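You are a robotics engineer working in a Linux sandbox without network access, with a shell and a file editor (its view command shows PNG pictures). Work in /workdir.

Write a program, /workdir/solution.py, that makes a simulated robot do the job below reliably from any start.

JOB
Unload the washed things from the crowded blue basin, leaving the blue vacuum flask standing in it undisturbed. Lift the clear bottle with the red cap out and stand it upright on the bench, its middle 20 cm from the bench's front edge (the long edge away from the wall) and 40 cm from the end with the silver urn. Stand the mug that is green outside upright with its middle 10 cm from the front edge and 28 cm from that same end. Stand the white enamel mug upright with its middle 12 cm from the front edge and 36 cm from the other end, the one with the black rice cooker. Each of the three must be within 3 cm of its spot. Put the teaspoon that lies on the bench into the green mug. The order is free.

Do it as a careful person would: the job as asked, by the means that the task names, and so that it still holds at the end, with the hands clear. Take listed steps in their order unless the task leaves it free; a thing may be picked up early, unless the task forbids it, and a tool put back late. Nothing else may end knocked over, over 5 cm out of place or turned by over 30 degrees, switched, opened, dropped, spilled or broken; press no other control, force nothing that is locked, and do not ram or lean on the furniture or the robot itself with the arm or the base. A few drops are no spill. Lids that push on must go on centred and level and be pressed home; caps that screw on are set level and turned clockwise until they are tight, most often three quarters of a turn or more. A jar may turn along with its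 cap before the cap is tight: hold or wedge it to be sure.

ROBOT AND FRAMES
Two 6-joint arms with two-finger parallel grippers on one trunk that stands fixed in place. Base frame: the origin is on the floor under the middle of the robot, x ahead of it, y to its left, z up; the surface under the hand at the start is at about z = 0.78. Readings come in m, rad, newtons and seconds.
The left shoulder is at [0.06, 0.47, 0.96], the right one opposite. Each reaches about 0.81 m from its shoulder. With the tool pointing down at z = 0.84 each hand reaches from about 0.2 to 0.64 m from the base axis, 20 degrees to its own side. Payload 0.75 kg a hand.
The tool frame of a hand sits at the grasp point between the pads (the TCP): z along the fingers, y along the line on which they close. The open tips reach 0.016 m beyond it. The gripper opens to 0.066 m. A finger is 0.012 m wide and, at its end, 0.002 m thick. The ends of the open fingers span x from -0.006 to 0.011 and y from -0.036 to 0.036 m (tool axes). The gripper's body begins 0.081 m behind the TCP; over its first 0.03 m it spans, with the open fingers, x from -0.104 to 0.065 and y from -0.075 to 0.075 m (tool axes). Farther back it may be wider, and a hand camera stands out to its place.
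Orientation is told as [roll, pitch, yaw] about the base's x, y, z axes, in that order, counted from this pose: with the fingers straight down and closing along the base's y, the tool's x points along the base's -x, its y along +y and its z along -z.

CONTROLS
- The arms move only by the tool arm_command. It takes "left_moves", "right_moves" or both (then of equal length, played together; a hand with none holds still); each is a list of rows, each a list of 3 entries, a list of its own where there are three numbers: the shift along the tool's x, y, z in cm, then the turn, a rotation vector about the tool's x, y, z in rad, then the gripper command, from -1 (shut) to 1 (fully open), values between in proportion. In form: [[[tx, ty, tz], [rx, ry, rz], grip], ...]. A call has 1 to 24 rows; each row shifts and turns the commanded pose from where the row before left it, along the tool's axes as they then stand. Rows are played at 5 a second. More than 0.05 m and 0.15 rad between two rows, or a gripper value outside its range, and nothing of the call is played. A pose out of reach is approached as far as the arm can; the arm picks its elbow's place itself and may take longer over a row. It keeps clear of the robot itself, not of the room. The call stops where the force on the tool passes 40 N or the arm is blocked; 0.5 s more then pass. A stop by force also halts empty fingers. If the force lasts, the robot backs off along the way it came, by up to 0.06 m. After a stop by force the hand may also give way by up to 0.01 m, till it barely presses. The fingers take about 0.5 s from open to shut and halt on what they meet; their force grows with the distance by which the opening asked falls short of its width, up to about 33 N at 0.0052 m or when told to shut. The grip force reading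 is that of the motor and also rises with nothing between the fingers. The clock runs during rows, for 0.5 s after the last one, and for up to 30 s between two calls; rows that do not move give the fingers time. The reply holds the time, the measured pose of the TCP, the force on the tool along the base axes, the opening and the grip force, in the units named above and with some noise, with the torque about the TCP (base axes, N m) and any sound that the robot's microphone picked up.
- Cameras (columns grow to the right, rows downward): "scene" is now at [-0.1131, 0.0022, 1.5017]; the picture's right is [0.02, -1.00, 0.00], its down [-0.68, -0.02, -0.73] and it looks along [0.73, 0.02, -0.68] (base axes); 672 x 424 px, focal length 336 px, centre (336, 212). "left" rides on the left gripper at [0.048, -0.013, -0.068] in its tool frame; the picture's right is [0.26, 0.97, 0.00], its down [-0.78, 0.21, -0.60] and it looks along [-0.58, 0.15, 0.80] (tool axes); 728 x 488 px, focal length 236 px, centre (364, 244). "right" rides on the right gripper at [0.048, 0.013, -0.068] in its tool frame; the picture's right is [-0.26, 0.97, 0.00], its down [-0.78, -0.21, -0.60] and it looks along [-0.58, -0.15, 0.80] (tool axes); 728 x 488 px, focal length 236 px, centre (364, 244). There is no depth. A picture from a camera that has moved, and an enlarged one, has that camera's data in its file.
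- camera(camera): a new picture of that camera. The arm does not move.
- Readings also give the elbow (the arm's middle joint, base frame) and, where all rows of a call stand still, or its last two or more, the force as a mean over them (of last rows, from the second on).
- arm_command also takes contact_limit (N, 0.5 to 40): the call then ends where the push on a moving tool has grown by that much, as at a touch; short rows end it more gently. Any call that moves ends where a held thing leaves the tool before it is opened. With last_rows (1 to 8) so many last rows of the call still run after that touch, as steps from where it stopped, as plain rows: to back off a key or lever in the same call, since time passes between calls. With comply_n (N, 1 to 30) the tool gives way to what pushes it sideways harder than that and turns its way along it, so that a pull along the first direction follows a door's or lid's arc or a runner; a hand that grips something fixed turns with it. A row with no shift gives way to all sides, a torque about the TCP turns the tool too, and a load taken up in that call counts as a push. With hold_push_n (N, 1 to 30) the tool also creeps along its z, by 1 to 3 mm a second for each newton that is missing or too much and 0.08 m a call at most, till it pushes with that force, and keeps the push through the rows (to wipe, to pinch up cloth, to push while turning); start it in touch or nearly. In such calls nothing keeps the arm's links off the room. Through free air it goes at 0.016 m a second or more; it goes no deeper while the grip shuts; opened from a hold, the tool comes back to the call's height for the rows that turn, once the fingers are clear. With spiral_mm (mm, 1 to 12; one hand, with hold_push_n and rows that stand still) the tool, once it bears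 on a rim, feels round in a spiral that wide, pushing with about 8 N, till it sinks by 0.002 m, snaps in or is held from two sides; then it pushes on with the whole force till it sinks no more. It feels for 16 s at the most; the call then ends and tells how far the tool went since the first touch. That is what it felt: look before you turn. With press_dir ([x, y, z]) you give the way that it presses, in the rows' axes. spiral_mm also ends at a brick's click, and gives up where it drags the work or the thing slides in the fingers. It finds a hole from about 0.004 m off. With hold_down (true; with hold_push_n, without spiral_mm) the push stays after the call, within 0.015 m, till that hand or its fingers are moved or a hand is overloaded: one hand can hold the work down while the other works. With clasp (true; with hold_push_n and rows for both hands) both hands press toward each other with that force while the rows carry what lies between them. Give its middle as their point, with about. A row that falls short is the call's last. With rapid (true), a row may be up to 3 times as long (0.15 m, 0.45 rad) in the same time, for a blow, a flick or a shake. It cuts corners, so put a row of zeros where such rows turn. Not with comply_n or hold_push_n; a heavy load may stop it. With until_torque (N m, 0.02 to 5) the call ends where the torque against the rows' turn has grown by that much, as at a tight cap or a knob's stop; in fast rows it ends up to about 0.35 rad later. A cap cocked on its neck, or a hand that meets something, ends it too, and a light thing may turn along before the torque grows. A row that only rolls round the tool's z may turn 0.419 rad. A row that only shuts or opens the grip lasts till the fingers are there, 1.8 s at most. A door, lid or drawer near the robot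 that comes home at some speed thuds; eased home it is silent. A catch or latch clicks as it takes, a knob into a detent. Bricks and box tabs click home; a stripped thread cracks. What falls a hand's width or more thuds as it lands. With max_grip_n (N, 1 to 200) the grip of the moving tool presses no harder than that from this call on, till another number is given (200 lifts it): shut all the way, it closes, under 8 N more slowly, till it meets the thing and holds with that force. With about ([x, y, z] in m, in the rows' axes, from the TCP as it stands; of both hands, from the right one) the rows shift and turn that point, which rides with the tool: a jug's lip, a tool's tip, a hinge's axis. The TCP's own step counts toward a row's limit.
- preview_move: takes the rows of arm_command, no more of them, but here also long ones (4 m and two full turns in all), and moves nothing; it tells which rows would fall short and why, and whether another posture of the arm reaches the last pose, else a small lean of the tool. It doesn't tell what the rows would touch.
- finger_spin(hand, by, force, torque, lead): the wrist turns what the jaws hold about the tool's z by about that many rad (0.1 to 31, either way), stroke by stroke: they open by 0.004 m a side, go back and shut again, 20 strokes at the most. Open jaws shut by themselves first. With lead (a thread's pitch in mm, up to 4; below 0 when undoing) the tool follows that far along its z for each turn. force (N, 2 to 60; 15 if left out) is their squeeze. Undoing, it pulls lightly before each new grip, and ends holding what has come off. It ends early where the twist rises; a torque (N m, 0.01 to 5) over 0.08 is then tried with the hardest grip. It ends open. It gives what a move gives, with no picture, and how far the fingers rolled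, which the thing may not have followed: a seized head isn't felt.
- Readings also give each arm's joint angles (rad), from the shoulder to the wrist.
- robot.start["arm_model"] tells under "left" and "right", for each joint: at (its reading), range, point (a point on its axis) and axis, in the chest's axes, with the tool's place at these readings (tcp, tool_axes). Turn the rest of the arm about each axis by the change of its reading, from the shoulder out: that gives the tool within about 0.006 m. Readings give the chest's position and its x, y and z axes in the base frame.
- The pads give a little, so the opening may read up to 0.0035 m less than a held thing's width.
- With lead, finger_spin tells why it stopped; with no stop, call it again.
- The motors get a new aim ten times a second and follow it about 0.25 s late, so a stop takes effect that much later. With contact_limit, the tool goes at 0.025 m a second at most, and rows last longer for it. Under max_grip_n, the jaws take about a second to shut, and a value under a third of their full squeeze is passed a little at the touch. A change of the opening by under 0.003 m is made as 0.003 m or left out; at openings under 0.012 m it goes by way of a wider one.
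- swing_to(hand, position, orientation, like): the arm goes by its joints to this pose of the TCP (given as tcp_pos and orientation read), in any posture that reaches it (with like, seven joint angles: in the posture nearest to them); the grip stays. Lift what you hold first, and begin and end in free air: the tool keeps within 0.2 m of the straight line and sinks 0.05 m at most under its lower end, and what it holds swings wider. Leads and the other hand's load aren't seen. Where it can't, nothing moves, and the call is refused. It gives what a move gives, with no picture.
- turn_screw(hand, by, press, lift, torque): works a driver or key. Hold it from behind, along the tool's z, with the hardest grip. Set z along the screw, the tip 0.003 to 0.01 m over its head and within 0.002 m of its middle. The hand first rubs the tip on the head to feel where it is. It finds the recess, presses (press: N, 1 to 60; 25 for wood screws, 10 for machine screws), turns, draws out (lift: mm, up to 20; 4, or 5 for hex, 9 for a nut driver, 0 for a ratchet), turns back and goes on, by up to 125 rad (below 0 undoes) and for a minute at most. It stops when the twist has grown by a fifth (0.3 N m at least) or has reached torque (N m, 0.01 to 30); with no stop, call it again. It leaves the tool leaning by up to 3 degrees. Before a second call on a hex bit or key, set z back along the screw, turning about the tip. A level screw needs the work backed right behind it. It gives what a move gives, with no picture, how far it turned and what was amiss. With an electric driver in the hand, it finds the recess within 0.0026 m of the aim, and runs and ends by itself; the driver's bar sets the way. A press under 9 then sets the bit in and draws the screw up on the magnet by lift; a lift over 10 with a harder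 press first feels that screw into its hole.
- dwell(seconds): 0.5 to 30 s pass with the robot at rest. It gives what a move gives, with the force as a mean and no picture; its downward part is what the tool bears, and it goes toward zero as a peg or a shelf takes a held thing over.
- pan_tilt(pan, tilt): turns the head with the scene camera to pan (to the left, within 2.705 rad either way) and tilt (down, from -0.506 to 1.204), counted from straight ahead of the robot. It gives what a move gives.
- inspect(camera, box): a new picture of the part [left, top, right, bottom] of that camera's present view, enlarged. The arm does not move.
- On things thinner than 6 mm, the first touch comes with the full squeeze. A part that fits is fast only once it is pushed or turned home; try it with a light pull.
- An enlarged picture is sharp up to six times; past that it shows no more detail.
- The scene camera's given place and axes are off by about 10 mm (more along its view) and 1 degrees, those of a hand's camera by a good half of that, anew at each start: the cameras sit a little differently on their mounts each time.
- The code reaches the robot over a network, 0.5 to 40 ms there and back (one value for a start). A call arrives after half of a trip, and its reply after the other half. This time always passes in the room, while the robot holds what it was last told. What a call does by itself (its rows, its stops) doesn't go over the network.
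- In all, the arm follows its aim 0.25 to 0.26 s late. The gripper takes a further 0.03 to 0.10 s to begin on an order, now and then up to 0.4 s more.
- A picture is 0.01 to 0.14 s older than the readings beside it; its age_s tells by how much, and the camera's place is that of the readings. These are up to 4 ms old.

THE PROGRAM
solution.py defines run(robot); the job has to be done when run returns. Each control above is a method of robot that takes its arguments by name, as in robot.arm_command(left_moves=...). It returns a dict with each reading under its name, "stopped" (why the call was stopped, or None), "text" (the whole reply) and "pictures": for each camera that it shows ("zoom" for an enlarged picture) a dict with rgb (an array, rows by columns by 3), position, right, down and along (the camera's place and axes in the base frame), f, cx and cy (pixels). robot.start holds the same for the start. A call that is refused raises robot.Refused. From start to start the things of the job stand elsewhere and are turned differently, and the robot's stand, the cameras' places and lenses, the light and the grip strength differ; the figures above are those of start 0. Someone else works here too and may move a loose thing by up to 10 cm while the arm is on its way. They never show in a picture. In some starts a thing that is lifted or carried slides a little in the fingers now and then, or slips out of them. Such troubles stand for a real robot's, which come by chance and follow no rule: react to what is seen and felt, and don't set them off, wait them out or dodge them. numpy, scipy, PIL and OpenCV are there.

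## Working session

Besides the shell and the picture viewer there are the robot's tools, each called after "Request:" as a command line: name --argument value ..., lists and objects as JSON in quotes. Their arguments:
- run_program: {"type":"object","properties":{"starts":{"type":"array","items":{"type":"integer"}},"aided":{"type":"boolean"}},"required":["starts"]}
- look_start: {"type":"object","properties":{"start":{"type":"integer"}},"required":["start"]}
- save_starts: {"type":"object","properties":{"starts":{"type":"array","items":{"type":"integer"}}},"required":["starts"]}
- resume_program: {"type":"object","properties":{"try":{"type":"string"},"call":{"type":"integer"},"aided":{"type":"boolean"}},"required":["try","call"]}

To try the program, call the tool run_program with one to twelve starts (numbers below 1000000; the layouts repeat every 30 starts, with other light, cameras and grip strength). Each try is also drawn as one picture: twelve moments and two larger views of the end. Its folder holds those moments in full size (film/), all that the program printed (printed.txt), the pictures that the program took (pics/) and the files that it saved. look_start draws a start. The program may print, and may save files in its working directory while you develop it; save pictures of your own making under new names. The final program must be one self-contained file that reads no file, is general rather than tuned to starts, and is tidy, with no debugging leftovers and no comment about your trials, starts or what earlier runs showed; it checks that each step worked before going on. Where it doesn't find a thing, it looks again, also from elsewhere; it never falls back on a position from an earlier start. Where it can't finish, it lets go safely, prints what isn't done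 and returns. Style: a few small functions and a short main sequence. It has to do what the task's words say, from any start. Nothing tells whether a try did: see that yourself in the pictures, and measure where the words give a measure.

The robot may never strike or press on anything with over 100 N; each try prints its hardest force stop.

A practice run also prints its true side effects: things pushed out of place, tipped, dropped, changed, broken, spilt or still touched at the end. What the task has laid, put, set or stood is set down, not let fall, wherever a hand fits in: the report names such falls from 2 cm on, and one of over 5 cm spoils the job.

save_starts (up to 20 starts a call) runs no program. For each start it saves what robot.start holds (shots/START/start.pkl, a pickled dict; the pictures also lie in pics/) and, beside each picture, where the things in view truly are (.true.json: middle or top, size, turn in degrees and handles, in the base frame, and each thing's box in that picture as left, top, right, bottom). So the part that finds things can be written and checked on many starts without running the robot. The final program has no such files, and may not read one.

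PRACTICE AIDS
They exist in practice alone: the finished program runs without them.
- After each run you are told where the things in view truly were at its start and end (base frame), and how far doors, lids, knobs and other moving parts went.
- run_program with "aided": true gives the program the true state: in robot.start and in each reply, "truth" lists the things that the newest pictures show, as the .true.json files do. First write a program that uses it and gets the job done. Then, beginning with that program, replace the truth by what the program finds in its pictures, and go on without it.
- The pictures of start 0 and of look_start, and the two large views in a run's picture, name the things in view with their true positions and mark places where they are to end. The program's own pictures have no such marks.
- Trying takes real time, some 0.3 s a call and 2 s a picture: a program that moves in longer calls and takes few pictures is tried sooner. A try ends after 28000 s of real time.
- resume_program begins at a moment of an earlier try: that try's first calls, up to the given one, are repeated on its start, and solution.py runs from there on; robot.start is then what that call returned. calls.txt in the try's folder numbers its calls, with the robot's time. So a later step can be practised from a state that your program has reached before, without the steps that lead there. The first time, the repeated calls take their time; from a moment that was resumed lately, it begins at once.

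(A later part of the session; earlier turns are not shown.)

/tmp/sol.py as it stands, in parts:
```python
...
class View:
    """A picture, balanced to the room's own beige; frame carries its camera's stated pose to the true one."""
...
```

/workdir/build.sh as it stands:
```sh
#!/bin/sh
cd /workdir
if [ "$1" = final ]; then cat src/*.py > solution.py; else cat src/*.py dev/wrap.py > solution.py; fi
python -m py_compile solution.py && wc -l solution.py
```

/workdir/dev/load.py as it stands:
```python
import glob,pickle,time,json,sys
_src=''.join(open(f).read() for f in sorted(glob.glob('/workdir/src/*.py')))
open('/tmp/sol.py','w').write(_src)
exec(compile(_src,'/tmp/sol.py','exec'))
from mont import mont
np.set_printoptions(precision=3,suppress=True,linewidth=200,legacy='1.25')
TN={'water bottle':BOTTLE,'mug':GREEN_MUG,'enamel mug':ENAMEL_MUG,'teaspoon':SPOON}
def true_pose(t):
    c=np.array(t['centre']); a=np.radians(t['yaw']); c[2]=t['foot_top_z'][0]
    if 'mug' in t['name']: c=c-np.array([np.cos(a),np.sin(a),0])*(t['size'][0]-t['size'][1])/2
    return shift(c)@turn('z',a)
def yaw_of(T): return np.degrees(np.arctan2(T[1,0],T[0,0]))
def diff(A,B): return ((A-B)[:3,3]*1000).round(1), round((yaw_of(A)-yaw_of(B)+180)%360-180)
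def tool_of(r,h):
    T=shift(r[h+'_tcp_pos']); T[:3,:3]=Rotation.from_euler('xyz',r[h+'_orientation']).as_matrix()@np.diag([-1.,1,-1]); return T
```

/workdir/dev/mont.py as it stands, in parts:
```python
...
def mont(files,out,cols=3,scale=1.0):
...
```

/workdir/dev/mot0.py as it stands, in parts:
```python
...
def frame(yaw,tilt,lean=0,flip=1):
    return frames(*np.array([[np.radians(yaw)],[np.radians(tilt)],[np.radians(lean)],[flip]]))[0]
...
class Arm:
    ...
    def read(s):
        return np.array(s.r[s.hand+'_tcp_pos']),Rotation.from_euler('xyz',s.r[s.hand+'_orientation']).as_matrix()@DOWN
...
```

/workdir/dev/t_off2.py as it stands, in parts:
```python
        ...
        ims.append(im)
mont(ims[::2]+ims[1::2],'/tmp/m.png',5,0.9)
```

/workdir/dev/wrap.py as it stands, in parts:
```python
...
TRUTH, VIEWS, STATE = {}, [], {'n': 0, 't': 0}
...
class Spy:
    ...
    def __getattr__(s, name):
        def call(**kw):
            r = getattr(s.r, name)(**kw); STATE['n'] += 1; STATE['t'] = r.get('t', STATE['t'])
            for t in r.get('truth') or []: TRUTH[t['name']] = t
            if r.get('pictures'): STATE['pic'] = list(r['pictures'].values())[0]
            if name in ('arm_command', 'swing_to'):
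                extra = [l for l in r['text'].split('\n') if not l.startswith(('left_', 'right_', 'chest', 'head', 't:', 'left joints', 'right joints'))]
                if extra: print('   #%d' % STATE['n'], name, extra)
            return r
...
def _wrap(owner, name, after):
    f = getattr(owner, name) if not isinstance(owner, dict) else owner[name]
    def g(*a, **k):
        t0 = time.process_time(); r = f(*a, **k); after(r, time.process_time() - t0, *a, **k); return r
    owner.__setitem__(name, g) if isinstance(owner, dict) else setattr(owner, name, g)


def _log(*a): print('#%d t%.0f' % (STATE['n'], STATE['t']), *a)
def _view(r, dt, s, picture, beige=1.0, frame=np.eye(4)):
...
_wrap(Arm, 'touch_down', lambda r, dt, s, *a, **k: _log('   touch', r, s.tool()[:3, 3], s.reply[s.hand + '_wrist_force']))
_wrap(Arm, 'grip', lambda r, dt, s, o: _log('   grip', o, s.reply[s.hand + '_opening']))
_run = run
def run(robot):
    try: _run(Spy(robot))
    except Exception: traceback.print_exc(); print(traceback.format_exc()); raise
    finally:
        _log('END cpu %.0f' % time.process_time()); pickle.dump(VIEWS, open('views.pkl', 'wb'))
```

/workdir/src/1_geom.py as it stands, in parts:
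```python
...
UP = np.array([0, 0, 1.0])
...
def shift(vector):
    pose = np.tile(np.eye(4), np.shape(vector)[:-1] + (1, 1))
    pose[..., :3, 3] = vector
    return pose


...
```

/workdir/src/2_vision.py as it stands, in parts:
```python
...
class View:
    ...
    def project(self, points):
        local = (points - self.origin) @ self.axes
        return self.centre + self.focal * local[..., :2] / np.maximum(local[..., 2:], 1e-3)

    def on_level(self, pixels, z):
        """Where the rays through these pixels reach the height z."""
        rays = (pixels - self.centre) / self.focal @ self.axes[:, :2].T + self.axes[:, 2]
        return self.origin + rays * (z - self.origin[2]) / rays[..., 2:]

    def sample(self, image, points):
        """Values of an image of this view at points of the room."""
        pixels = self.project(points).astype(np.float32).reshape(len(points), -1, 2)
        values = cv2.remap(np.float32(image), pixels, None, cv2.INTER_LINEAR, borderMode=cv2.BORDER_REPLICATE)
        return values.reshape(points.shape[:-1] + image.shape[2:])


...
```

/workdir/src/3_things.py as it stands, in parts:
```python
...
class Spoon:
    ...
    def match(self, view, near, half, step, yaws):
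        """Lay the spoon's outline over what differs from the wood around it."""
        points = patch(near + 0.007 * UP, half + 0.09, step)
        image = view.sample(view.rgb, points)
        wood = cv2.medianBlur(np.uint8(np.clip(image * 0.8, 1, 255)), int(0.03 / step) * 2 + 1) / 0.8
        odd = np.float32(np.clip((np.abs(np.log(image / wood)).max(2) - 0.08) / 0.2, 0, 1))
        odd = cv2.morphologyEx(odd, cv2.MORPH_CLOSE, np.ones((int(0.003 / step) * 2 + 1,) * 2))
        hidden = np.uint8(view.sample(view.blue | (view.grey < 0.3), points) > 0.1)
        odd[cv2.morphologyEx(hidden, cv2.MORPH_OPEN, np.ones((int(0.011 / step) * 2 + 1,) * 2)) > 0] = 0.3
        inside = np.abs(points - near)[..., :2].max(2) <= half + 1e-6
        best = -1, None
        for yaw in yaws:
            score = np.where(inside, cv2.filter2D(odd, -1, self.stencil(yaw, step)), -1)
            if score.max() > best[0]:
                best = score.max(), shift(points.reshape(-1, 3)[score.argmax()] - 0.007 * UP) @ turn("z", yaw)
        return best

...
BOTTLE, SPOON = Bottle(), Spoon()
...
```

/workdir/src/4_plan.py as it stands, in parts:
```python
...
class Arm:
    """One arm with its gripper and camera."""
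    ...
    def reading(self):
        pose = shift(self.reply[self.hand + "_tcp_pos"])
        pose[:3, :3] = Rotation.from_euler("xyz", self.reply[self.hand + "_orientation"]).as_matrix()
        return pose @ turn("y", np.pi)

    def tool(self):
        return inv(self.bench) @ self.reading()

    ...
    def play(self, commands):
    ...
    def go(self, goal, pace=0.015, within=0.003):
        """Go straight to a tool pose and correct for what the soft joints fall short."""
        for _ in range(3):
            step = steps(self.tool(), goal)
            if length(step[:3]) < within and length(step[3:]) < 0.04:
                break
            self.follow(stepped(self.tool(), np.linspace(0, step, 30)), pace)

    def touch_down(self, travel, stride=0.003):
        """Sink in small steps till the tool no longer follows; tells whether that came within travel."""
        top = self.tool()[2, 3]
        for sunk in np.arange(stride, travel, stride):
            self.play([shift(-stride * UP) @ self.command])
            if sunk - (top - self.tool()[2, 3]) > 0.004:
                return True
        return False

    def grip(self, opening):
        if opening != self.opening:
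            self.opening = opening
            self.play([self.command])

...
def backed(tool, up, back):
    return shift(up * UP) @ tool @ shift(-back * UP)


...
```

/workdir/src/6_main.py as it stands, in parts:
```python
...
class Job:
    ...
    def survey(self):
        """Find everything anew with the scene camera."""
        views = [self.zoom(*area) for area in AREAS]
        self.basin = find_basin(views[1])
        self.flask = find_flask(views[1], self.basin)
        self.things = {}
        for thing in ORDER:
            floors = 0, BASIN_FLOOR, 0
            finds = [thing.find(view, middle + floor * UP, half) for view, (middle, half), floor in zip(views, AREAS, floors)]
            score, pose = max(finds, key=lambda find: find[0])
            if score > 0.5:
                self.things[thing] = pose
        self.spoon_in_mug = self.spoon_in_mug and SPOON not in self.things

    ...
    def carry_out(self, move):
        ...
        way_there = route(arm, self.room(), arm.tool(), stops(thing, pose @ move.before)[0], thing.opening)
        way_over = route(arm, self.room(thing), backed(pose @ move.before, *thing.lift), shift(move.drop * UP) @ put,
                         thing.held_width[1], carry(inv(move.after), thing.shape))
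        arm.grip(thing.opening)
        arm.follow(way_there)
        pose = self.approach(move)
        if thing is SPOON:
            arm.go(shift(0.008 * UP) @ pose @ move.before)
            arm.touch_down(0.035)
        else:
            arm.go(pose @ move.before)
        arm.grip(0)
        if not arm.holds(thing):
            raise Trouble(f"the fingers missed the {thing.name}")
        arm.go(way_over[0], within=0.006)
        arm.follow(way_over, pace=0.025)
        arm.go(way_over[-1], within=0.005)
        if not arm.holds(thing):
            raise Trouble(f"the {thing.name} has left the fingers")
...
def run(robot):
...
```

Request:
run_program --starts '[0,14]' --aided true

```text
start 0: the program ran to its end; ended at 350 s after 202 calls; force stops 5, the hardest at 83 N; side effects: teaspoon on the floor; picture: runs/008_start0/film.png
truly, at the start (base frame, m): water bottle middle [0.365, 0.062, 0.889], turned 180.0 degrees; mug middle [0.465, 0.034, 0.831], turned -90.0 degrees; enamel mug middle [0.37, -0.078, 0.824], turned 90.0 degrees; teaspoon middle [0.261, 0.243, 0.787], turned -95.0 degrees; vacuum flask middle [0.475, -0.098, 0.91], turned 180.0 degrees; flask cup middle [0.475, -0.098, 1.016], turned 180.0 degrees; basin middle [0.42, -0.023, 0.855], turned -90.0 degrees; urn tap lever middle [0.52, 0.45, 0.953], turned to 0.0 degrees (shut 0.0, open 60.0); water jug middle [0.685, 0.107, 0.885], turned -90.0 degrees; urn lid middle [0.676, 0.45, 1.187], turned -90.0 degrees; urn heat dial middle [0.567, 0.51, 0.831], turned to 180.0 degrees (shut 180.0, open 0.0); urn middle [0.651, 0.45, 0.975], turned -90.0 degrees
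truly, at the end (base frame, m): water bottle middle [0.426, 0.252, 0.885], turned 180.0 degrees; tea bench top [0.535, 0.0, 0.78], turned -90.0 degrees; mug middle [0.331, 0.368, 0.827], turned 11.0 degrees; enamel mug middle [0.37, -0.078, 0.824], turned 90.0 degrees; teaspoon middle [0.117, 0.257, 0.007], turned -74.0 degrees; vacuum flask middle [0.475, -0.098, 0.91], turned 180.0 degrees; urn lid middle [0.676, 0.45, 1.187], turned -90.0 degrees; urn tap lever middle [0.52, 0.45, 0.953], turned to 0.0 degrees (shut 0.0, open 60.0); rice cooker lid middle [0.648, -0.45, 0.995], turned -90.0 degrees; flask cup middle [0.475, -0.098, 1.016], turned 180.0 degrees
truly, parts that move: urn tap lever turns from 0 (shut) to 60 (open) degrees: 0 at the start, 0 to 0 on the way, 0 at the end; urn heat dial turns from 180 (shut) to 0 (open) degrees: 180 at the start, 180 to 180 on the way, 180 at the end; rice cooker heat dial turns from 210 (shut) to 0 (open) degrees: 210 at the start, 210 to 210 on the way, 210 at the end
rray([-0.018,  0.199,  0.   ]), -87) true (array([-0.108,  0.257, -0.78 ]), -74.0, 0)
#196 t335   v50 find teaspoon 0.47 (array([0.138, 0.143, 0.004]), -138) true (array([-0.108,  0.257, -0.78 ]), -74.0, 0)
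#196 t335   v51 find teaspoon 0.58 (array([-0.019, -0.384,  0.   ]), -87) true (array([-0.108,  0.257, -0.78 ]), -74.0, 0)
#196 t335   v50 find enamel mug 0.74 (array([ 0.144, -0.093,  0.004]), 88) true (array([ 0.145, -0.094,  0.004]), 90.0, 0)
#196 t335   v51 find enamel mug 0.43 (array([ 0.149, -0.094,  0.   ]), 88) true (array([ 0.145, -0.094,  0.004]), 90.0, 0)
#196 t335 MOVE NO_MOVE cpu 5.7
no hand can take the next thing
#199 t335   v52 find bottle 0.75 (array([0.202, 0.254, 0.   ]), 0) true (array([0.201, 0.252, 0.   ]), 180.0, 0)
#199 t335   v52 find green mug 0.88 (array([0.089, 0.366, 0.   ]), 16) true (array([0.087, 0.364, 0.   ]), 11.0, 0)
#199 t335   v52 find teaspoon 0.7 (array([-0.018,  0.197,  0.   ]), -87) true (array([-0.108,  0.257, -0.78 ]), -74.0, 0)
#199 t335   v53 find teaspoon 0.46 (array([0.138, 0.143, 0.004]), -138) true (array([-0.108,  0.257, -0.78 ]), -74.0, 0)
#199 t335   v54 find teaspoon 0.54 (array([-0.019, -0.398,  0.   ]), -87) true (array([-0.108,  0.257, -0.78 ]), -74.0, 0)
#199 t335   v53 find enamel mug 0.74 (array([ 0.144, -0.093,  0.004]), 88) true (array([ 0.145, -0.094,  0.004]), 90.0, 0)
#199 t335   v54 find enamel mug 0.43 (array([ 0.149, -0.094,  0.   ]), 88) true (array([ 0.145, -0.094,  0.004]), 90.0, 0)
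#199 t335 MOVE NO_MOVE cpu 5.7
no hand can take the next thing
#202 t335   v55 find bottle 0.77 (array([0.202, 0.254, 0.   ]), 0) true (array([0.201, 0.252, 0.   ]), 180.0, 0)
#202 t335   v55 find green mug 0.88 (array([0.089, 0.366, 0.   ]), 16) true (array([0.087, 0.364, 0.   ]), 11.0, 0)
#202 t335   v55 find teaspoon 0.72 (array([-0.018,  0.199,  0.   ]), -87) true (array([-0.108,  0.257, -0.78 ]), -74.0, 0)
#202 t335   v56 find teaspoon 0.47 (array([0.137, 0.142, 0.004]), -138) true (array([-0.108,  0.257, -0.78 ]), -74.0, 0)
#202 t335   v57 find teaspoon 0.56 (array([-0.019, -0.39 ,  0.   ]), -87) true (array([-0.108,  0.257, -0.78 ]), -74.0, 0)
#202 t335   v56 find enamel mug 0.69 (array([ 0.144, -0.092,  0.004]), 88) true (array([ 0.145, -0.094,  0.004]), 90.0, 0)
#202 t335   v57 find enamel mug 0.43 (array([ 0.149, -0.094,  0.   ]), 88) true (array([ 0.145, -0.094,  0.004]), 90.0, 0)
#202 t335 MOVE NO_MOVE cpu 5.1
no hand can take the next thing
Not done: teaspoon, enamel mug
#202 t335 END cpu 73

start 14: the program ran to its end; ended at 411 s after 227 calls; force stops 4, the hardest at 59 N; side effects: none; picture: runs/008_start14/film.png
truly, at the start (base frame, m): water bottle middle [0.395, 0.035, 0.889], turned 180.0 degrees; tea bench top [0.585, -0.05, 0.78], turned -90.0 degrees; mug middle [0.495, 0.007, 0.831], turned -90.0 degrees; enamel mug middle [0.4, -0.105, 0.824], turned 90.0 degrees; teaspoon middle [0.345, 0.207, 0.787], turned -7.0 degrees; vacuum flask middle [0.505, -0.125, 0.91], turned -180.0 degrees; flask cup middle [0.505, -0.125, 1.016], turned 180.0 degrees; basin middle [0.45, -0.05, 0.855], turned -90.0 degrees; urn tap lever middle [0.57, 0.4, 0.953], turned to 0.0 degrees (shut 0.0, open 60.0)
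truly, at the end (base frame, m): water bottle middle [0.476, 0.201, 0.885], turned -165.0 degrees; tea bench top [0.585, -0.05, 0.78], turned -90.0 degrees; mug middle [0.383, 0.311, 0.827], turned -36.0 degrees; enamel mug middle [0.4, -0.105, 0.824], turned 90.0 degrees; teaspoon middle [0.376, 0.314, 0.845], turned 123.0 degrees; vacuum flask middle [0.505, -0.125, 0.91], turned 180.0 degrees; urn lid middle [0.726, 0.4, 1.187], turned -90.0 degrees; urn tap lever middle [0.57, 0.4, 0.953], turned to 0.0 degrees (shut 0.0, open 60.0); rice cooker lid middle [0.698, -0.5, 0.995], turned -90.0 degrees; flask cup middle [0.505, -0.125, 1.016], turned -180.0 degrees
truly, parts that move: urn tap lever turns from 0 (shut) to 60 (open) degrees: 0 at the start, 0 to 0 on the way, 0 at the end; urn heat dial turns from 180 (shut) to 0 (open) degrees: 180 at the start, 180 to 180 on the way, 180 at the end
17
   #216 arm_command ['stops so far: 4, the hardest at 59 N']
#216 t392    grip 0.03 0.0297
#216 t392    grip 0.03 0.0297
   #217 arm_command ['stops so far: 4, the hardest at 59 N']
   #218 arm_command ['stops so far: 4, the hardest at 59 N']
#218 t395    go [0.106 0.386 0.15 ] err [ 0.5  0.2 -2.5 -0.1  0.7  0.2] op 0.0297
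   #219 arm_command ['stops so far: 4, the hardest at 59 N']
#219 t396    go [0.126 0.423 0.171] err [-1.6  0.8  0.2  0.  -0.2 -0.1] op 0.0297
#219 t396   route gap 0.038 strain 0.00 top 0.49 cpu 1.1
   #220 arm_command ['stops so far: 4, the hardest at 59 N']
   #221 arm_command ['stops so far: 4, the hardest at 59 N']
#224 t405   v54 find bottle 0.8 (array([0.202, 0.252, 0.   ]), 0) true (array([0.201, 0.251, 0.   ]), -165.0, 0)
#224 t405   v54 find green mug 0.93 (array([0.094, 0.373, 0.   ]), -36) true (array([0.093, 0.372, 0.   ]), -36.0, 0)
#224 t405   v54 find teaspoon 0.62 (array([-0.022,  0.543,  0.   ]), 86) true (array([0.101, 0.364, 0.002]), 123.0, 58)
#224 t405   v55 find teaspoon 0.5 (array([0.126, 0.167, 0.004]), -141) true (array([0.101, 0.364, 0.002]), 123.0, 58)
#224 t405   v56 find teaspoon 0.53 (array([ 0.18 , -0.457,  0.   ]), 172) true (array([0.101, 0.364, 0.002]), 123.0, 58)
#224 t405   v55 find enamel mug 0.46 (array([ 0.127, -0.07 ,  0.004]), 88) true (array([ 0.125, -0.071,  0.004]), 90.0, 0)
#224 t405   v56 find enamel mug 0.49 (array([ 0.129, -0.072,  0.   ]), 88) true (array([ 0.125, -0.071,  0.004]), 90.0, 0)
#224 t405 MOVE NO_MOVE cpu 4.5
no hand can take the next thing
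#227 t405   v57 find bottle 0.8 (array([0.202, 0.252, 0.   ]), 0) true (array([0.201, 0.251, 0.   ]), -165.0, 0)
#227 t405   v57 find green mug 0.92 (array([0.094, 0.373, 0.   ]), -36) true (array([0.093, 0.372, 0.   ]), -36.0, 0)
#227 t405   v57 find teaspoon 0.62 (array([-0.022,  0.543,  0.   ]), 86) true (array([0.101, 0.364, 0.002]), 123.0, 58)
#227 t405   v58 find teaspoon 0.5 (array([0.134, 0.173, 0.004]), -141) true (array([0.101, 0.364, 0.002]), 123.0, 58)
#227 t405   v59 find teaspoon 0.53 (array([ 0.18 , -0.457,  0.   ]), 172) true (array([0.101, 0.364, 0.002]), 123.0, 58)
#227 t405   v58 find enamel mug 0.43 (array([ 0.127, -0.07 ,  0.004]), 88) true (array([ 0.125, -0.071,  0.004]), 90.0, 0)
#227 t405   v59 find enamel mug 0.61 (array([ 0.128, -0.072,  0.   ]), 88) true (array([ 0.125, -0.071,  0.004]), 90.0, 0)
#227 t405 MOVE NO_MOVE cpu 5.0
no hand can take the next thing
Not done: teaspoon, enamel mug
#227 t405 END cpu 65
```

```bash
cd /workdir && cl(){ grep -v "stops so far: [0-9], the hardest at [0-9]* N'\]$" $1 | sed 's/array(//g; s/  */ /g; s/\[ /[/g; s/ \]/]/g; s/ ,/,/g'; }; grep -n "stopped in" runs/008_start0/printed.txt | cut -c1-400; cl runs/008_start0/printed.txt | grep -v " find " | head -75 | cut -c1-200
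```

```text
110:   #107 arm_command ['stops so far: 1, the hardest at 65 N', 'stopped in row 1 (left hand): the force on the tool passed its limit at 65 N (the readings are from after the stop); the commanded pose is now the measured one']
121:the left arm stopped in row 1 (left hand): the force on the tool passed its limit at 65 N (the readings are from after the stop); the commanded pose is now the measured one
147:   #127 arm_command ['stops so far: 2, the hardest at 65 N', 'stopped in row 1 (left hand): the force on the tool passed its limit at 58 N (the readings are from after the stop); the commanded pose is now the measured one']
158:the left arm stopped in row 1 (left hand): the force on the tool passed its limit at 58 N (the readings are from after the stop); the commanded pose is now the measured one
184:   #147 arm_command ['stops so far: 3, the hardest at 70 N', 'stopped in row 1 (left hand): the force on the tool passed its limit at 70 N (the readings are from after the stop); the commanded pose is now the measured one']
195:the left arm stopped in row 1 (left hand): the force on the tool passed its limit at 70 N (the readings are from after the stop); the commanded pose is now the measured one
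221:   #167 arm_command ['stops so far: 4, the hardest at 70 N', 'stopped in row 1 (left hand): the force on the tool passed its limit at 61 N (the readings are from after the stop); the commanded pose is now the measured one']
232:the left arm stopped in row 1 (left hand): the force on the tool passed its limit at 61 N (the readings are from after the stop); the commanded pose is now the measured one
258:   #187 arm_command ['stops so far: 5, the hardest at 83 N', 'stopped in row 1 (left hand): the force on the tool passed its limit at 83 N (the readings are from after the stop); the commanded pose is now the measured one']
269:the left arm stopped in row 1 (left hand): the force on the tool passed its limit at 83 N (the readings are from after the stop); the commanded pose is now the measured one
#12 t15 MOVE bottle left cost 0.005 grip [-0.001 -0.001 0.204] z[0.71 0.41 -0.57] y[-0.5 0.87 0.] place ([0.2, 0.25, 0.]), 0) cpu 0.2
#12 t15 route gap 0.047 strain 0.00 top 0.49 cpu 1.0
#12 t15 route gap 0.027 strain 0.00 top 0.42 cpu 1.4
#12 t15 grip 0.066 0.066
#14 t27 go [0.089 0.033 0.248] err [0.7 -1.1 -5.5 0.6 -0.1 0.2] op 0.066
#15 t27 v7 CLOSE bottle 0.83 ([0.138, 0.075, 0.003]), 0) true ([0.14, 0.062, 0.004]), 180.0, 0)
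#15 t27 grip 0.066 0.066
#16 t29 go [0.065 0.017 0.262] err [0.3 0.7 -0.9 -0.2 -0.2 0.2] op 0.066
#17 t30 go [0.04 0.003 0.282] err [-0.9 3.8 -7.8 0.5 0.4 -0.1] op 0.066
#17 t30 route gap 0.046 strain 0.24 top 0.49 cpu 1.1
the left hand sees the bottle 1.3 cm from where it was
#23 t43 MOVE bottle left cost 0.005 grip [-0.001 -0.001 0.204] z[0.71 0.41 -0.57] y[-0.5 0.87 0.] place ([0.2, 0.25, 0.]), 0) cpu 0.3
#23 t43 route gap 0.046 strain 0.00 top 0.52 cpu 1.1
#23 t43 route gap 0.027 strain 0.00 top 0.42 cpu 1.4
#23 t43 grip 0.066 0.066
#26 t56 go [0.089 0.033 0.248] err [-0.1 -0.5 -4.4 0.5 0.1 0.2] op 0.066
#27 t56 v11 CLOSE bottle 0.83 ([0.137, 0.074, 0.004]), 0) true ([0.14, 0.062, 0.004]), 180.0, 0)
#29 t58 go [0.114 0.047 0.227] err [0.9 1.3 0.4 -0.1 -0.2 -0.2] op 0.066
#30 t58 v12 CLOSE bottle 0.84 ([0.139, 0.063, 0.003]), 0) true ([0.14, 0.062, 0.004]), 180.0, 0)
#31 t60 go [0.139 0.062 0.207] err [-0.1 -0.6 1.6 -0.1 -0.5 0.] op 0.066
#32 t60 v13 CLOSE bottle 0.87 ([0.14, 0.064, 0.003]), 0) true ([0.14, 0.062, 0.004]), 180.0, 0)
#32 t60 go [0.139 0.062 0.207] err [-0.3 -2. 1.6 -0.1 -0.5 0.] op 0.066
#33 t61 grip 0 0.0309
#35 t64 go [0.139 0.062 0.238] err [0.1 -1.1 1. -0.1 -0.1 -0.1] op 0.0309
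#38 t72 go [0.199 0.249 0.244] err [-0.6 -0.3 0.8 -0.1 -0.2 -0.3] op 0.0309
#39 t73 go [0.199 0.249 0.216] err [0.8 -1.8 0. 0.2 -0. 0.] op 0.0309
#45 t78 touch True [0.202 0.249 0.204] [0.6, -2.4, 5.9]
#46 t78 grip 0.066 0.0659
#46 t78 grip 0.066 0.0659
#47 t80 go [0.177 0.234 0.223] err [0.3 -0.2 -2.4 0.1 0.3 0.3] op 0.0659
#48 t81 go [0.151 0.22 0.243] err [-0.1 0.3 1.3 -0.4 0.2 0.1] op 0.0659
#48 t81 route gap 0.046 strain 0.00 top 0.49 cpu 1.0
#53 t89 MOVE green mug left cost 0.019 grip [-0.012 -0.036 0.089] z[0. -0. -1.] y[-0.26 -0.97 0.] place ([0.092, 0.375, 0.]), -30) cpu 1.1
#53 t89 route gap 0.059 strain 0.00 top 0.50 cpu 0.9
#53 t89 route gap 0.027 strain 0.00 top 0.35 cpu 1.2
#54 t95 grip 0.036 0.0359
#58 t105 go [0.207 0.066 0.178] err [1.3 -0.6 -0.8 0. -0.3 0.2] op 0.0359
#59 t105 v17 CLOSE green mug 0.89 ([0.241, 0.053, 0.01]), -84) true ([0.24, 0.053, 0.004]), -90.0, 0)
#60 t107 go [0.207 0.066 0.139] err [-1.1 -0.6 -0.1 -0.5 0.5 0.2] op 0.0359
#61 t107 v18 CLOSE green mug 1.0 ([0.179, 0.035, 0.01]), -84) true ([0.175, 0.036, 0.004]), -90.0, 0)
#61 t107 grip 0.036 0.0359
#62 t108 go [0.206 0.066 0.179] err [-0.3 0.6 2.3 -0.1 -0.2 -0.1] op 0.0359
#63 t110 go [0.206 0.066 0.224] err [-1.2 1.1 7.6 -0.5 -0.4 0.1] op 0.0359
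#63 t110 route gap 0.060 strain 0.09 top 0.50 cpu 0.8
the left hand sees the green mug 6.5 cm from where it was
#68 t119 MOVE green mug left cost 0.018 grip [0.02 0.031 0.089] z[0.15 0.05 -0.99] y[0.5 0.86 0.12] place ([0.091, 0.368, 0.]), 15) cpu 1.3
#68 t119 route gap 0.042 strain 0.00 top 0.50 cpu 0.8
#68 t119 route gap 0.021 strain 0.00 top 0.36 cpu 1.1
#68 t119 grip 0.036 0.0359
#71 t131 go [0.205 0.024 0.178] err [-1. -1.5 -3.6 0.1 0.6 -0.] op 0.0359
#72 t131 v22 CLOSE green mug 0.88 ([0.175, 0.033, 0.011]), -88) true ([0.175, 0.036, 0.004]), -90.0, 0)
#74 t134 go [0.208 0.018 0.14] err [-0.2 -0.7 -1. -0.1 -0. 0.] op 0.0359
#75 t134 v23 CLOSE green mug 0.82 ([0.176, 0.036, 0.009]), -88) true ([0.175, 0.036, 0.004]), -90.0, 0)
#76 t136 go [0.208 0.017 0.098] err [-0.7 -1. 1.2 -0.2 0.2 0.1] op 0.0359
#77 t136 grip 0 0.0055
#79 t139 go [0.208 0.017 0.118] err [-1.6 0.3 -5.7 0.3 0.5 -0.2] op 0.0045
#82 t150 go [0.102 0.403 0.129] err [-0.3 -0.5 0.9 -0.6 -0.3 0.3] op 0.0045
#83 t151 go [0.102 0.403 0.101] err [0.6 -0.7 0.5 0.2 0.2 0.] op 0.0045
#88 t155 touch True [0.107 0.404 0.094] [-0.7, 3.6, 29.5]
#89 t156 grip 0.036 0.0356
#89 t156 grip 0.036 0.0356
#90 t158 go [0.103 0.403 0.126] err [-0.4 -0. 0.8 0. 0.4 0.1] op 0.0356
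#91 t159 go [0.099 0.404 0.171] err [0.4 -0.2 0.3 -0.1 -0.3 -0.1] op 0.0356
#91 t159 route gap 0.059 strain 0.00 top 0.49 cpu 1.1
#95 t164 MOVE teaspoon left cost 0.030 grip [-0.046 -0.001 0.017] z[-0.12 0.12 -0.99] y[0. -0.99 -0.12] place ([0.097, 0.381, 0.08]), -119) cpu 0.2
#95 t164 route gap 0.050 strain 0.00 top 0.50 cpu 1.0
#95 t164 route gap 0.030 strain 0.00 top 0.25 cpu 0.9
#96 t169 grip 0.03 0.0296
#98 t178 go [0.027 0.279 0.106] err [-2.3 1.9 -3.3 0.8 0.8 -0.5] op 0.0296
#99 t178 v27 CLOSE teaspoon 0.67 ([0.042, 0.245, 0.]), -90) true ([0.036, 0.243, 0.]), -95.0, 0)
#100 t179 go [0.032 0.284 0.057] err [-0.8 -0.9 1.2 -0.1 -0.2 -0.1] op 0.0296
#101 t179 v28 CLOSE teaspoon 0.55 ([0.037, 0.243, 0.]), -89) true ([0.036, 0.243, 0.]), -95.0, 0)
#102 t181 go [0.035 0.288 0.025] err [0.5 -0.4 -0.4 -0.1 0.1 -0.] op 0.0296
#106 t184 touch True [0.036 0.288 0.019] [-5.2, 1.5, 36.5]
 #107 arm_command ['stops so far: 1, the hardest at 65 N', 'stopped in row 1 (left hand): the force on the tool passed its limit at 65 N (the readings are from after the stop); the commanded pose is n
```

View /workdir/runs/008_start0/film.png

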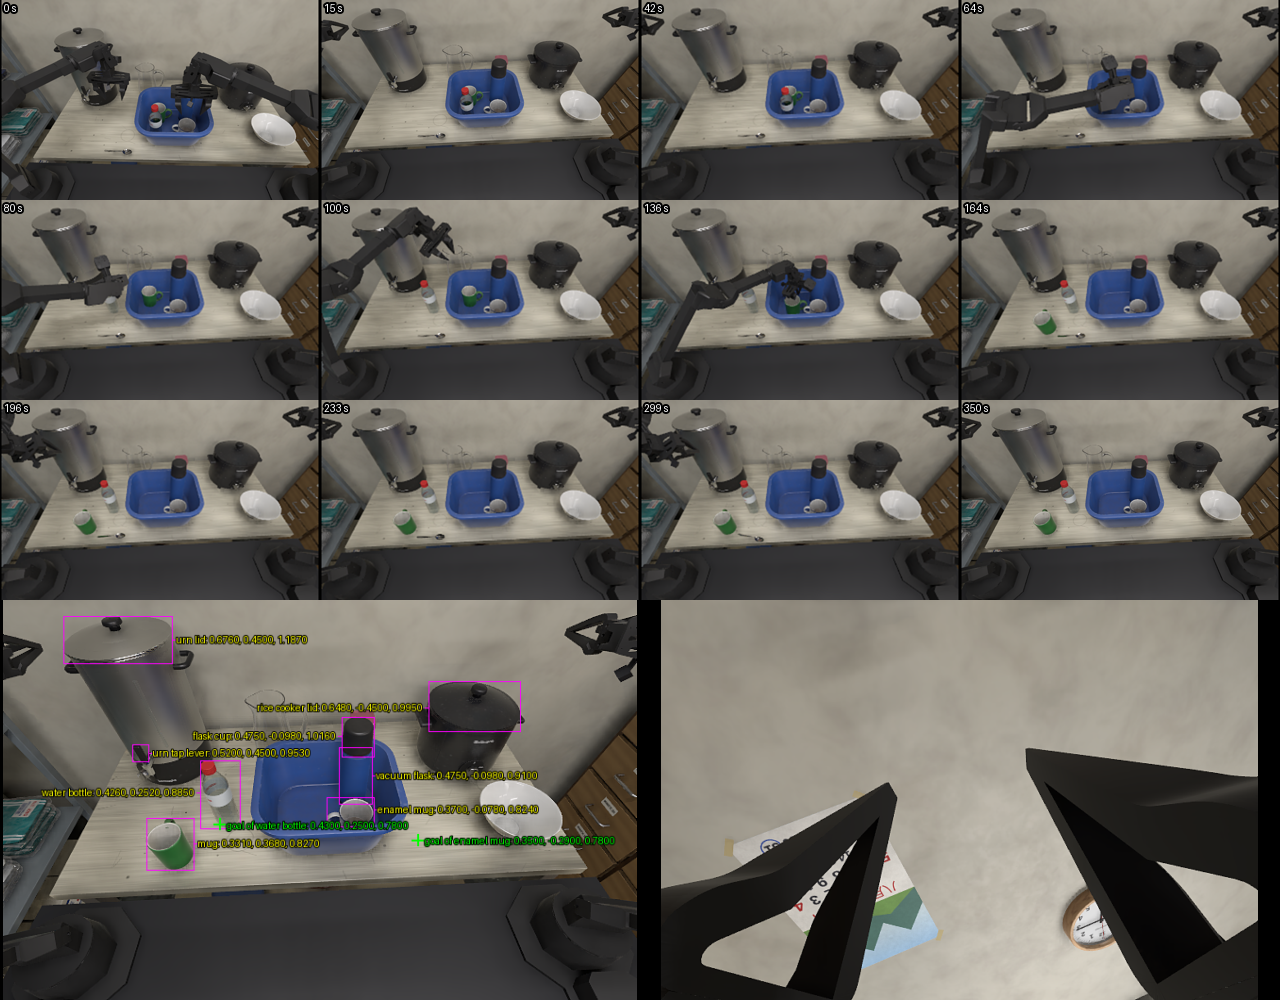

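```bash
cd /workdir
cat > dev/views.py <<'E'
from load import *
def views(run):
    return pickle.load(open(f'/workdir/runs/{run}/views.pkl','rb'))
def pic(e): return {**e[1],'rgb':cv2.imdecode(e[1]['rgb'],1)}
def view(e): return View(pic(e),e[2],e[3])
def truth(e,name):
    T=e[4]; l=T['urn tap lever']['centre']; return shift(-np.array([l[0]-0.295,l[1]-0.45,0.78]))@true_pose(T[name])
E
cat > dev/sv.py <<'E'
from views import *
ims=[]; cols,scale=int(sys.argv[1]),float(sys.argv[2])
for a in sys.argv[3:]:
    if 'start' in a: V=views(a); run=a; continue
    im=pic(V[int(a)])['rgb'][...,::-1].copy(); k=min(728/im.shape[1],488/im.shape[0]); print(im.shape,end=' ')
    im=cv2.resize(im,None,fx=k,fy=k,interpolation=cv2.INTER_AREA)
    cv2.putText(im,f'{run[9:]} v{a} #{V[int(a)][0]}',(5,25),0,0.8,(0,255,255),2); ims.append(im)
mont(ims,'/tmp/m.png',cols,scale)
E
grep -v "stops so far: [0-9], the hardest at [0-9]* N'\]$" runs/008_start14/printed.txt | sed 's/array(//g; s/  */ /g; s/\[ /[/g; s/ \]/]/g; s/ ,/,/g' | grep -E "touch|CLOSE tea|grip 0 |MOVE tea|stopped" | cut -c1-150; python dev/sv.py 3 0.65 008_start0 24 25 26 27 28 008_start14 54
```

```text
#24 t35 grip 0 0.0308
#37 t52 touch True [0.201 0.252 0.201] [4.3, -6.8, 7.2]
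#57 t87 grip 0 0.0048
#70 t106 touch True [0.067 0.349 0.09] [-1.1, -0.9, 17.6]
#78 t121 MOVE teaspoon left cost 0.022 grip [-0.047 -0. 0.017] z[0.12 0. -0.99] y[0. -1. 0.] place ([0.088, 0.356, 0.08]), 69) cpu 0.0
#82 t134 v18 CLOSE teaspoon 0.54 ([0.07, 0.258, 0.]), -7) true ([0.07, 0.257, 0.]), -7.0, 0)
#84 t136 v19 CLOSE teaspoon 0.5 ([0.065, 0.261, 0.]), -9) true ([0.07, 0.257, 0.]), -7.0, 0)
#90 t141 touch True [0.023 0.265 0.016] [-3.5, 3.1, 28.1]
 #91 arm_command ['stops so far: 1, the hardest at 40 N', 'stopped in row 1 (left hand): the force on the tool passed its limit at 40 N (the readings 
the left arm stopped in row 1 (left hand): the force on the tool passed its limit at 40 N (the readings are from after the stop); the commanded pose i
#100 t157 MOVE teaspoon left cost 0.023 grip [-0.048 -0. 0.016] z[0.24 0. -0.97] y[0. -1. 0.] place ([0.092, 0.367, 0.082]), 69) cpu 0.1
#103 t171 v23 CLOSE teaspoon 0.67 ([0.072, 0.256, 0.]), -9) true ([0.071, 0.257, -0.001]), -9.0, 5)
#105 t173 v24 CLOSE teaspoon 0.67 ([0.071, 0.258, 0.]), -9) true ([0.071, 0.257, -0.001]), -9.0, 5)
#111 t178 touch True [0.024 0.264 0.016] [-7.1, 1.7, 26.4]
 #112 arm_command ['stops so far: 2, the hardest at 56 N', 'stopped in row 1 (left hand): the force on the tool passed its limit at 56 N (the readings
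the left arm stopped in row 1 (left hand): the force on the tool passed its limit at 56 N (the readings are from after the stop); the commanded pose i
#121 t195 MOVE teaspoon left cost 0.022 grip [-0.048 -0. 0.016] z[0.24 0. -0.97] y[0. -1. 0.] place ([0.092, 0.367, 0.082]), 69) cpu 0.1
#124 t208 v28 CLOSE teaspoon 0.69 ([0.073, 0.257, 0.]), -11) true ([0.072, 0.258, -0.001]), -9.0, 5)
#126 t210 v29 CLOSE teaspoon 0.67 ([0.072, 0.26, 0.]), -11) true ([0.072, 0.258, -0.001]), -9.0, 5)
#132 t215 touch True [0.027 0.267 0.016] [-6.8, 3.7, 30.9]
 #133 arm_command ['stops so far: 3, the hardest at 59 N', 'stopped in row 1 (left hand): the force on the tool passed its limit at 59 N (the readings
the left arm stopped in row 1 (left hand): the force on the tool passed its limit at 59 N (the readings are from after the stop); the commanded pose i
#142 t232 MOVE teaspoon left cost 0.024 grip [-0.047 -0.001 0.017] z[0.12 0.12 -0.99] y[0. -0.99 -0.12] place ([0.088, 0.356, 0.08]), 69) cpu 0.1
#145 t245 v33 CLOSE teaspoon 0.51 ([0.093, 0.256, 0.]), -7) true ([0.073, 0.261, -0.001]), -10.0, 5)
#152 t260 MOVE teaspoon left cost 0.024 grip [-0.047 -0.001 0.017] z[0.12 0.12 -0.99] y[0. -0.99 -0.12] place ([0.088, 0.356, 0.08]), 69) cpu 0.1
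#155 t273 v37 CLOSE teaspoon 0.53 ([0.091, 0.257, 0.]), -7) true ([0.073, 0.261, -0.001]), -10.0, 5)
#157 t275 v38 CLOSE teaspoon 0.54 ([0.058, 0.264, 0.]), -12) true ([0.073, 0.261, -0.001]), -10.0, 5)
#164 t289 MOVE teaspoon left cost 0.024 grip [-0.047 -0.001 0.017] z[0.12 0.12 -0.99] y[0. -0.99 -0.12] place ([0.088, 0.356, 0.08]), 69) cpu 0.1
#167 t302 v42 CLOSE teaspoon 0.65 ([0.073, 0.261, 0.]), -9) true ([0.073, 0.261, -0.001]), -10.0, 5)
#169 t304 v43 CLOSE teaspoon 0.55 ([0.063, 0.263, 0.]), -11) true ([0.073, 0.261, -0.001]), -10.0, 5)
#176 t318 MOVE teaspoon left cost 0.024 grip [-0.048 -0. 0.016] z[0.24 0. -0.97] y[0. -1. 0.] place ([0.092, 0.367, 0.082]), 69) cpu 0.1
#179 t331 v47 CLOSE teaspoon 0.67 ([0.061, 0.263, 0.]), -11) true ([0.073, 0.261, -0.001]), -10.0, 5)
#181 t333 v48 CLOSE teaspoon 0.64 ([0.075, 0.263, 0.]), -11) true ([0.073, 0.261, -0.001]), -10.0, 5)
#187 t339 touch True [0.029 0.27 0.016] [-8.1, 4.3, 31.6]
 #188 arm_command ['stops so far: 4, the hardest at 59 N', 'stopped in row 1 (left hand): the force on the tool passed its limit at 58 N (the readings
the left arm stopped in row 1 (left hand): the force on the tool passed its limit at 58 N (the readings are from after the stop); the commanded pose i
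#197 t356 MOVE teaspoon left cost 0.026 grip [-0.047 -0.001 0.017] z[0.12 0.12 -0.99] y[0. -0.99 -0.12] place ([0.088, 0.356, 0.08]), 69) cpu 0.1
#200 t370 v52 CLOSE teaspoon 0.55 ([0.077, 0.26, 0.]), -11) true ([0.075, 0.264, 0.]), -10.0, 0)
#202 t372 v53 CLOSE teaspoon 0.55 ([0.072, 0.267, 0.]), -11) true ([0.075, 0.264, 0.]), -10.0, 0)
#207 t376 touch True [0.029 0.272 0.018] [-3.8, 0.7, 24.8]
#208 t377 grip 0 0.0078
(424, 672, 3) (424, 672, 3) (424, 672, 3) (488, 728, 3) (488, 728, 3) (424, 672, 3) 
```

View /tmp/m.png

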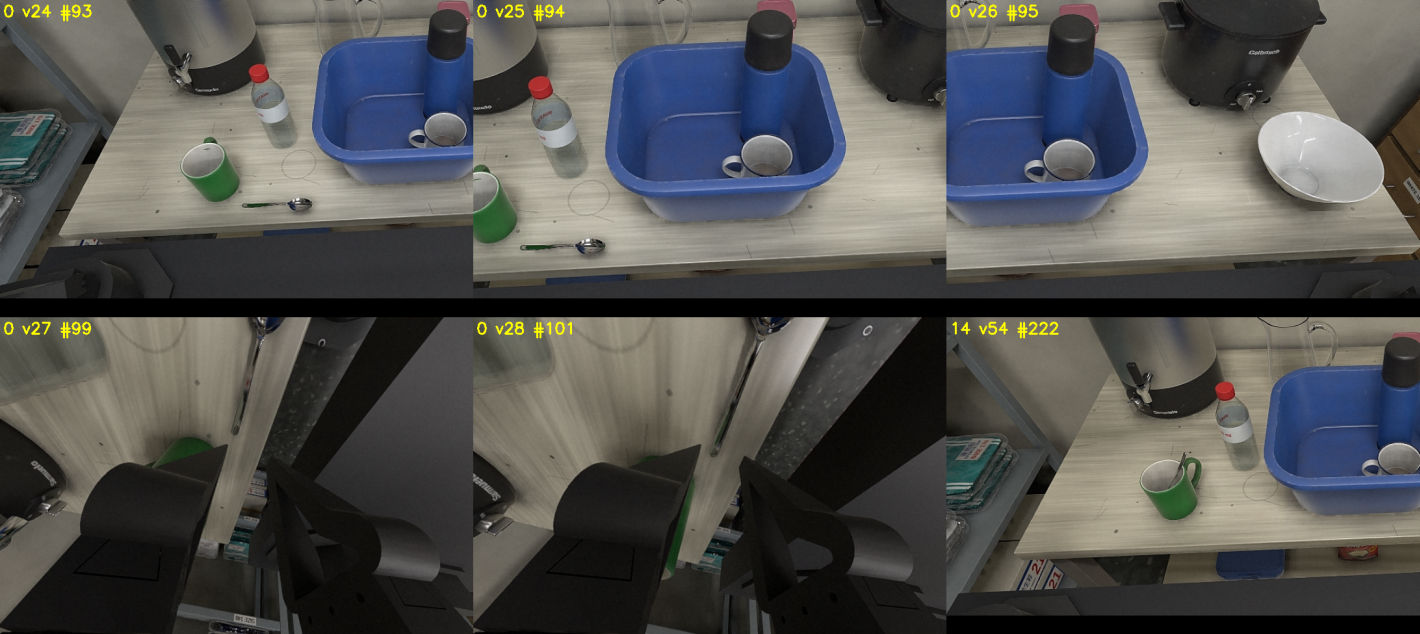

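```bash
cd /workdir && python - <<'E'
p=open('src/4_plan.py').read()
a=p.index('    def touch_down('); b=p.index('    def grip(')
p=p[:a]+'''    def touch_down(self, travel, stride=0.002):
        """Sink in small steps till the tool stays behind or is pushed back; tells whether that came within travel."""
        lags, pushes = [], []
        for _ in range(round(travel / stride)):
            self.play([shift(-stride * UP) @ self.command])
            lags.append((self.reading() - self.command)[2, 3])
            pushes.append(self.reply[self.hand + "_wrist_force"][2])
            if (lags[-1] - min(lags[-5:])) / 0.004 + (pushes[-1] - min(pushes[-5:])) / 15 > 1:
                return True
        return False

'''+p[b:]
open('src/4_plan.py','w').write(p)
m=open('src/6_main.py').read()
m=m.replace('''            arm.touch_down(0.035)
''','''            arm.touch_down(0.035)
            arm.go(backed(arm.tool(), 0.002, 0), within=0.001)
''')
open('src/6_main.py','w').write(m)
t=open('src/3_things.py').read()
t=t.replace('''        hidden = np.uint8(view.sample(view.blue | (view.grey < 0.3), points) > 0.1)
        odd[cv2.morphologyEx(hidden, cv2.MORPH_OPEN, np.ones((int(0.011 / step) * 2 + 1,) * 2)) > 0] = 0.3
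''','''        hidden = np.uint8(view.sample(view.blue | view.white | view.green | (view.grey < 0.3), points) > 0.1)
        odd[cv2.morphologyEx(hidden, cv2.MORPH_OPEN, np.ones((int(0.011 / step) * 2 + 1,) * 2)) > 0] = 0.3
        odd[(points[..., 0] < 0) | ~view.covers(points)] = 0.3
''')
open('src/3_things.py','w').write(t)
v=open('src/2_vision.py').read()
v=v.replace('''    def on_level(''','''    def covers(self, points):
        pixels = self.project(points)
        return ((pixels > 0) & (pixels < self.grey.shape[::-1])).all(-1)

    def on_level(''')
open('src/2_vision.py','w').write(v)
m=open('src/6_main.py').read().replace('if score > 0.5:','if score > (0.6 if thing is SPOON else 0.4):'); open('src/6_main.py','w').write(m)
w=open('dev/wrap.py').read()
w=w.replace("TN = {","""import builtins, re
_LOGF = open('log.txt', 'w', buffering=1)
def print(*a, quiet=False):
    s = ' '.join(map(str, a))
    if not quiet: builtins.print(s[:160])
    _LOGF.write(re.sub(r' +', ' ', s.replace('array(', '')).replace('[ ', '[').replace(' ]', ']').replace(' ,', ',').replace(',', '').replace('(', '').replace(')', '') + '\\n')
TN = {""",1)
w=w.replace("print('#%d t%.0f' % (STATE['n'], STATE['t']), *a)","print('#%d' % STATE['n'], *a, quiet=True)").replace("name, extra)","name, extra, quiet=True)").replace("'chest', 'head',","'chest', 'stops so', 'head',")
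w=w.replace("_wrap(Arm, 'grip'","""_td = Arm.touch_down
def _td2(s, *a, **k):
    STATE['td'] = []; r = _td(s, *a, **k); _log('   steps', STATE.pop('td')); return r
Arm.touch_down = _td2
_wrap(Arm, 'play', lambda r, dt, s, c: STATE.get('td', []).append('%.1f/%.0f' % (s.tool()[2, 3] * 1000, s.reply[s.hand + '_wrist_force'][2])))
_wrap(Arm, 'grip'""").replace("o, s.reply[s.hand + '_opening']))","o, s.reply[s.hand + '_opening'], s.reply[s.hand + '_wrist_force']))").replace("'END cpu %.0f' % time.process_time()","'END cpu %.0f t %.0f' % (time.process_time(), STATE['t'])")
open('dev/wrap.py','w').write(w)
E
./build.sh
```

```text
945 solution.py
```

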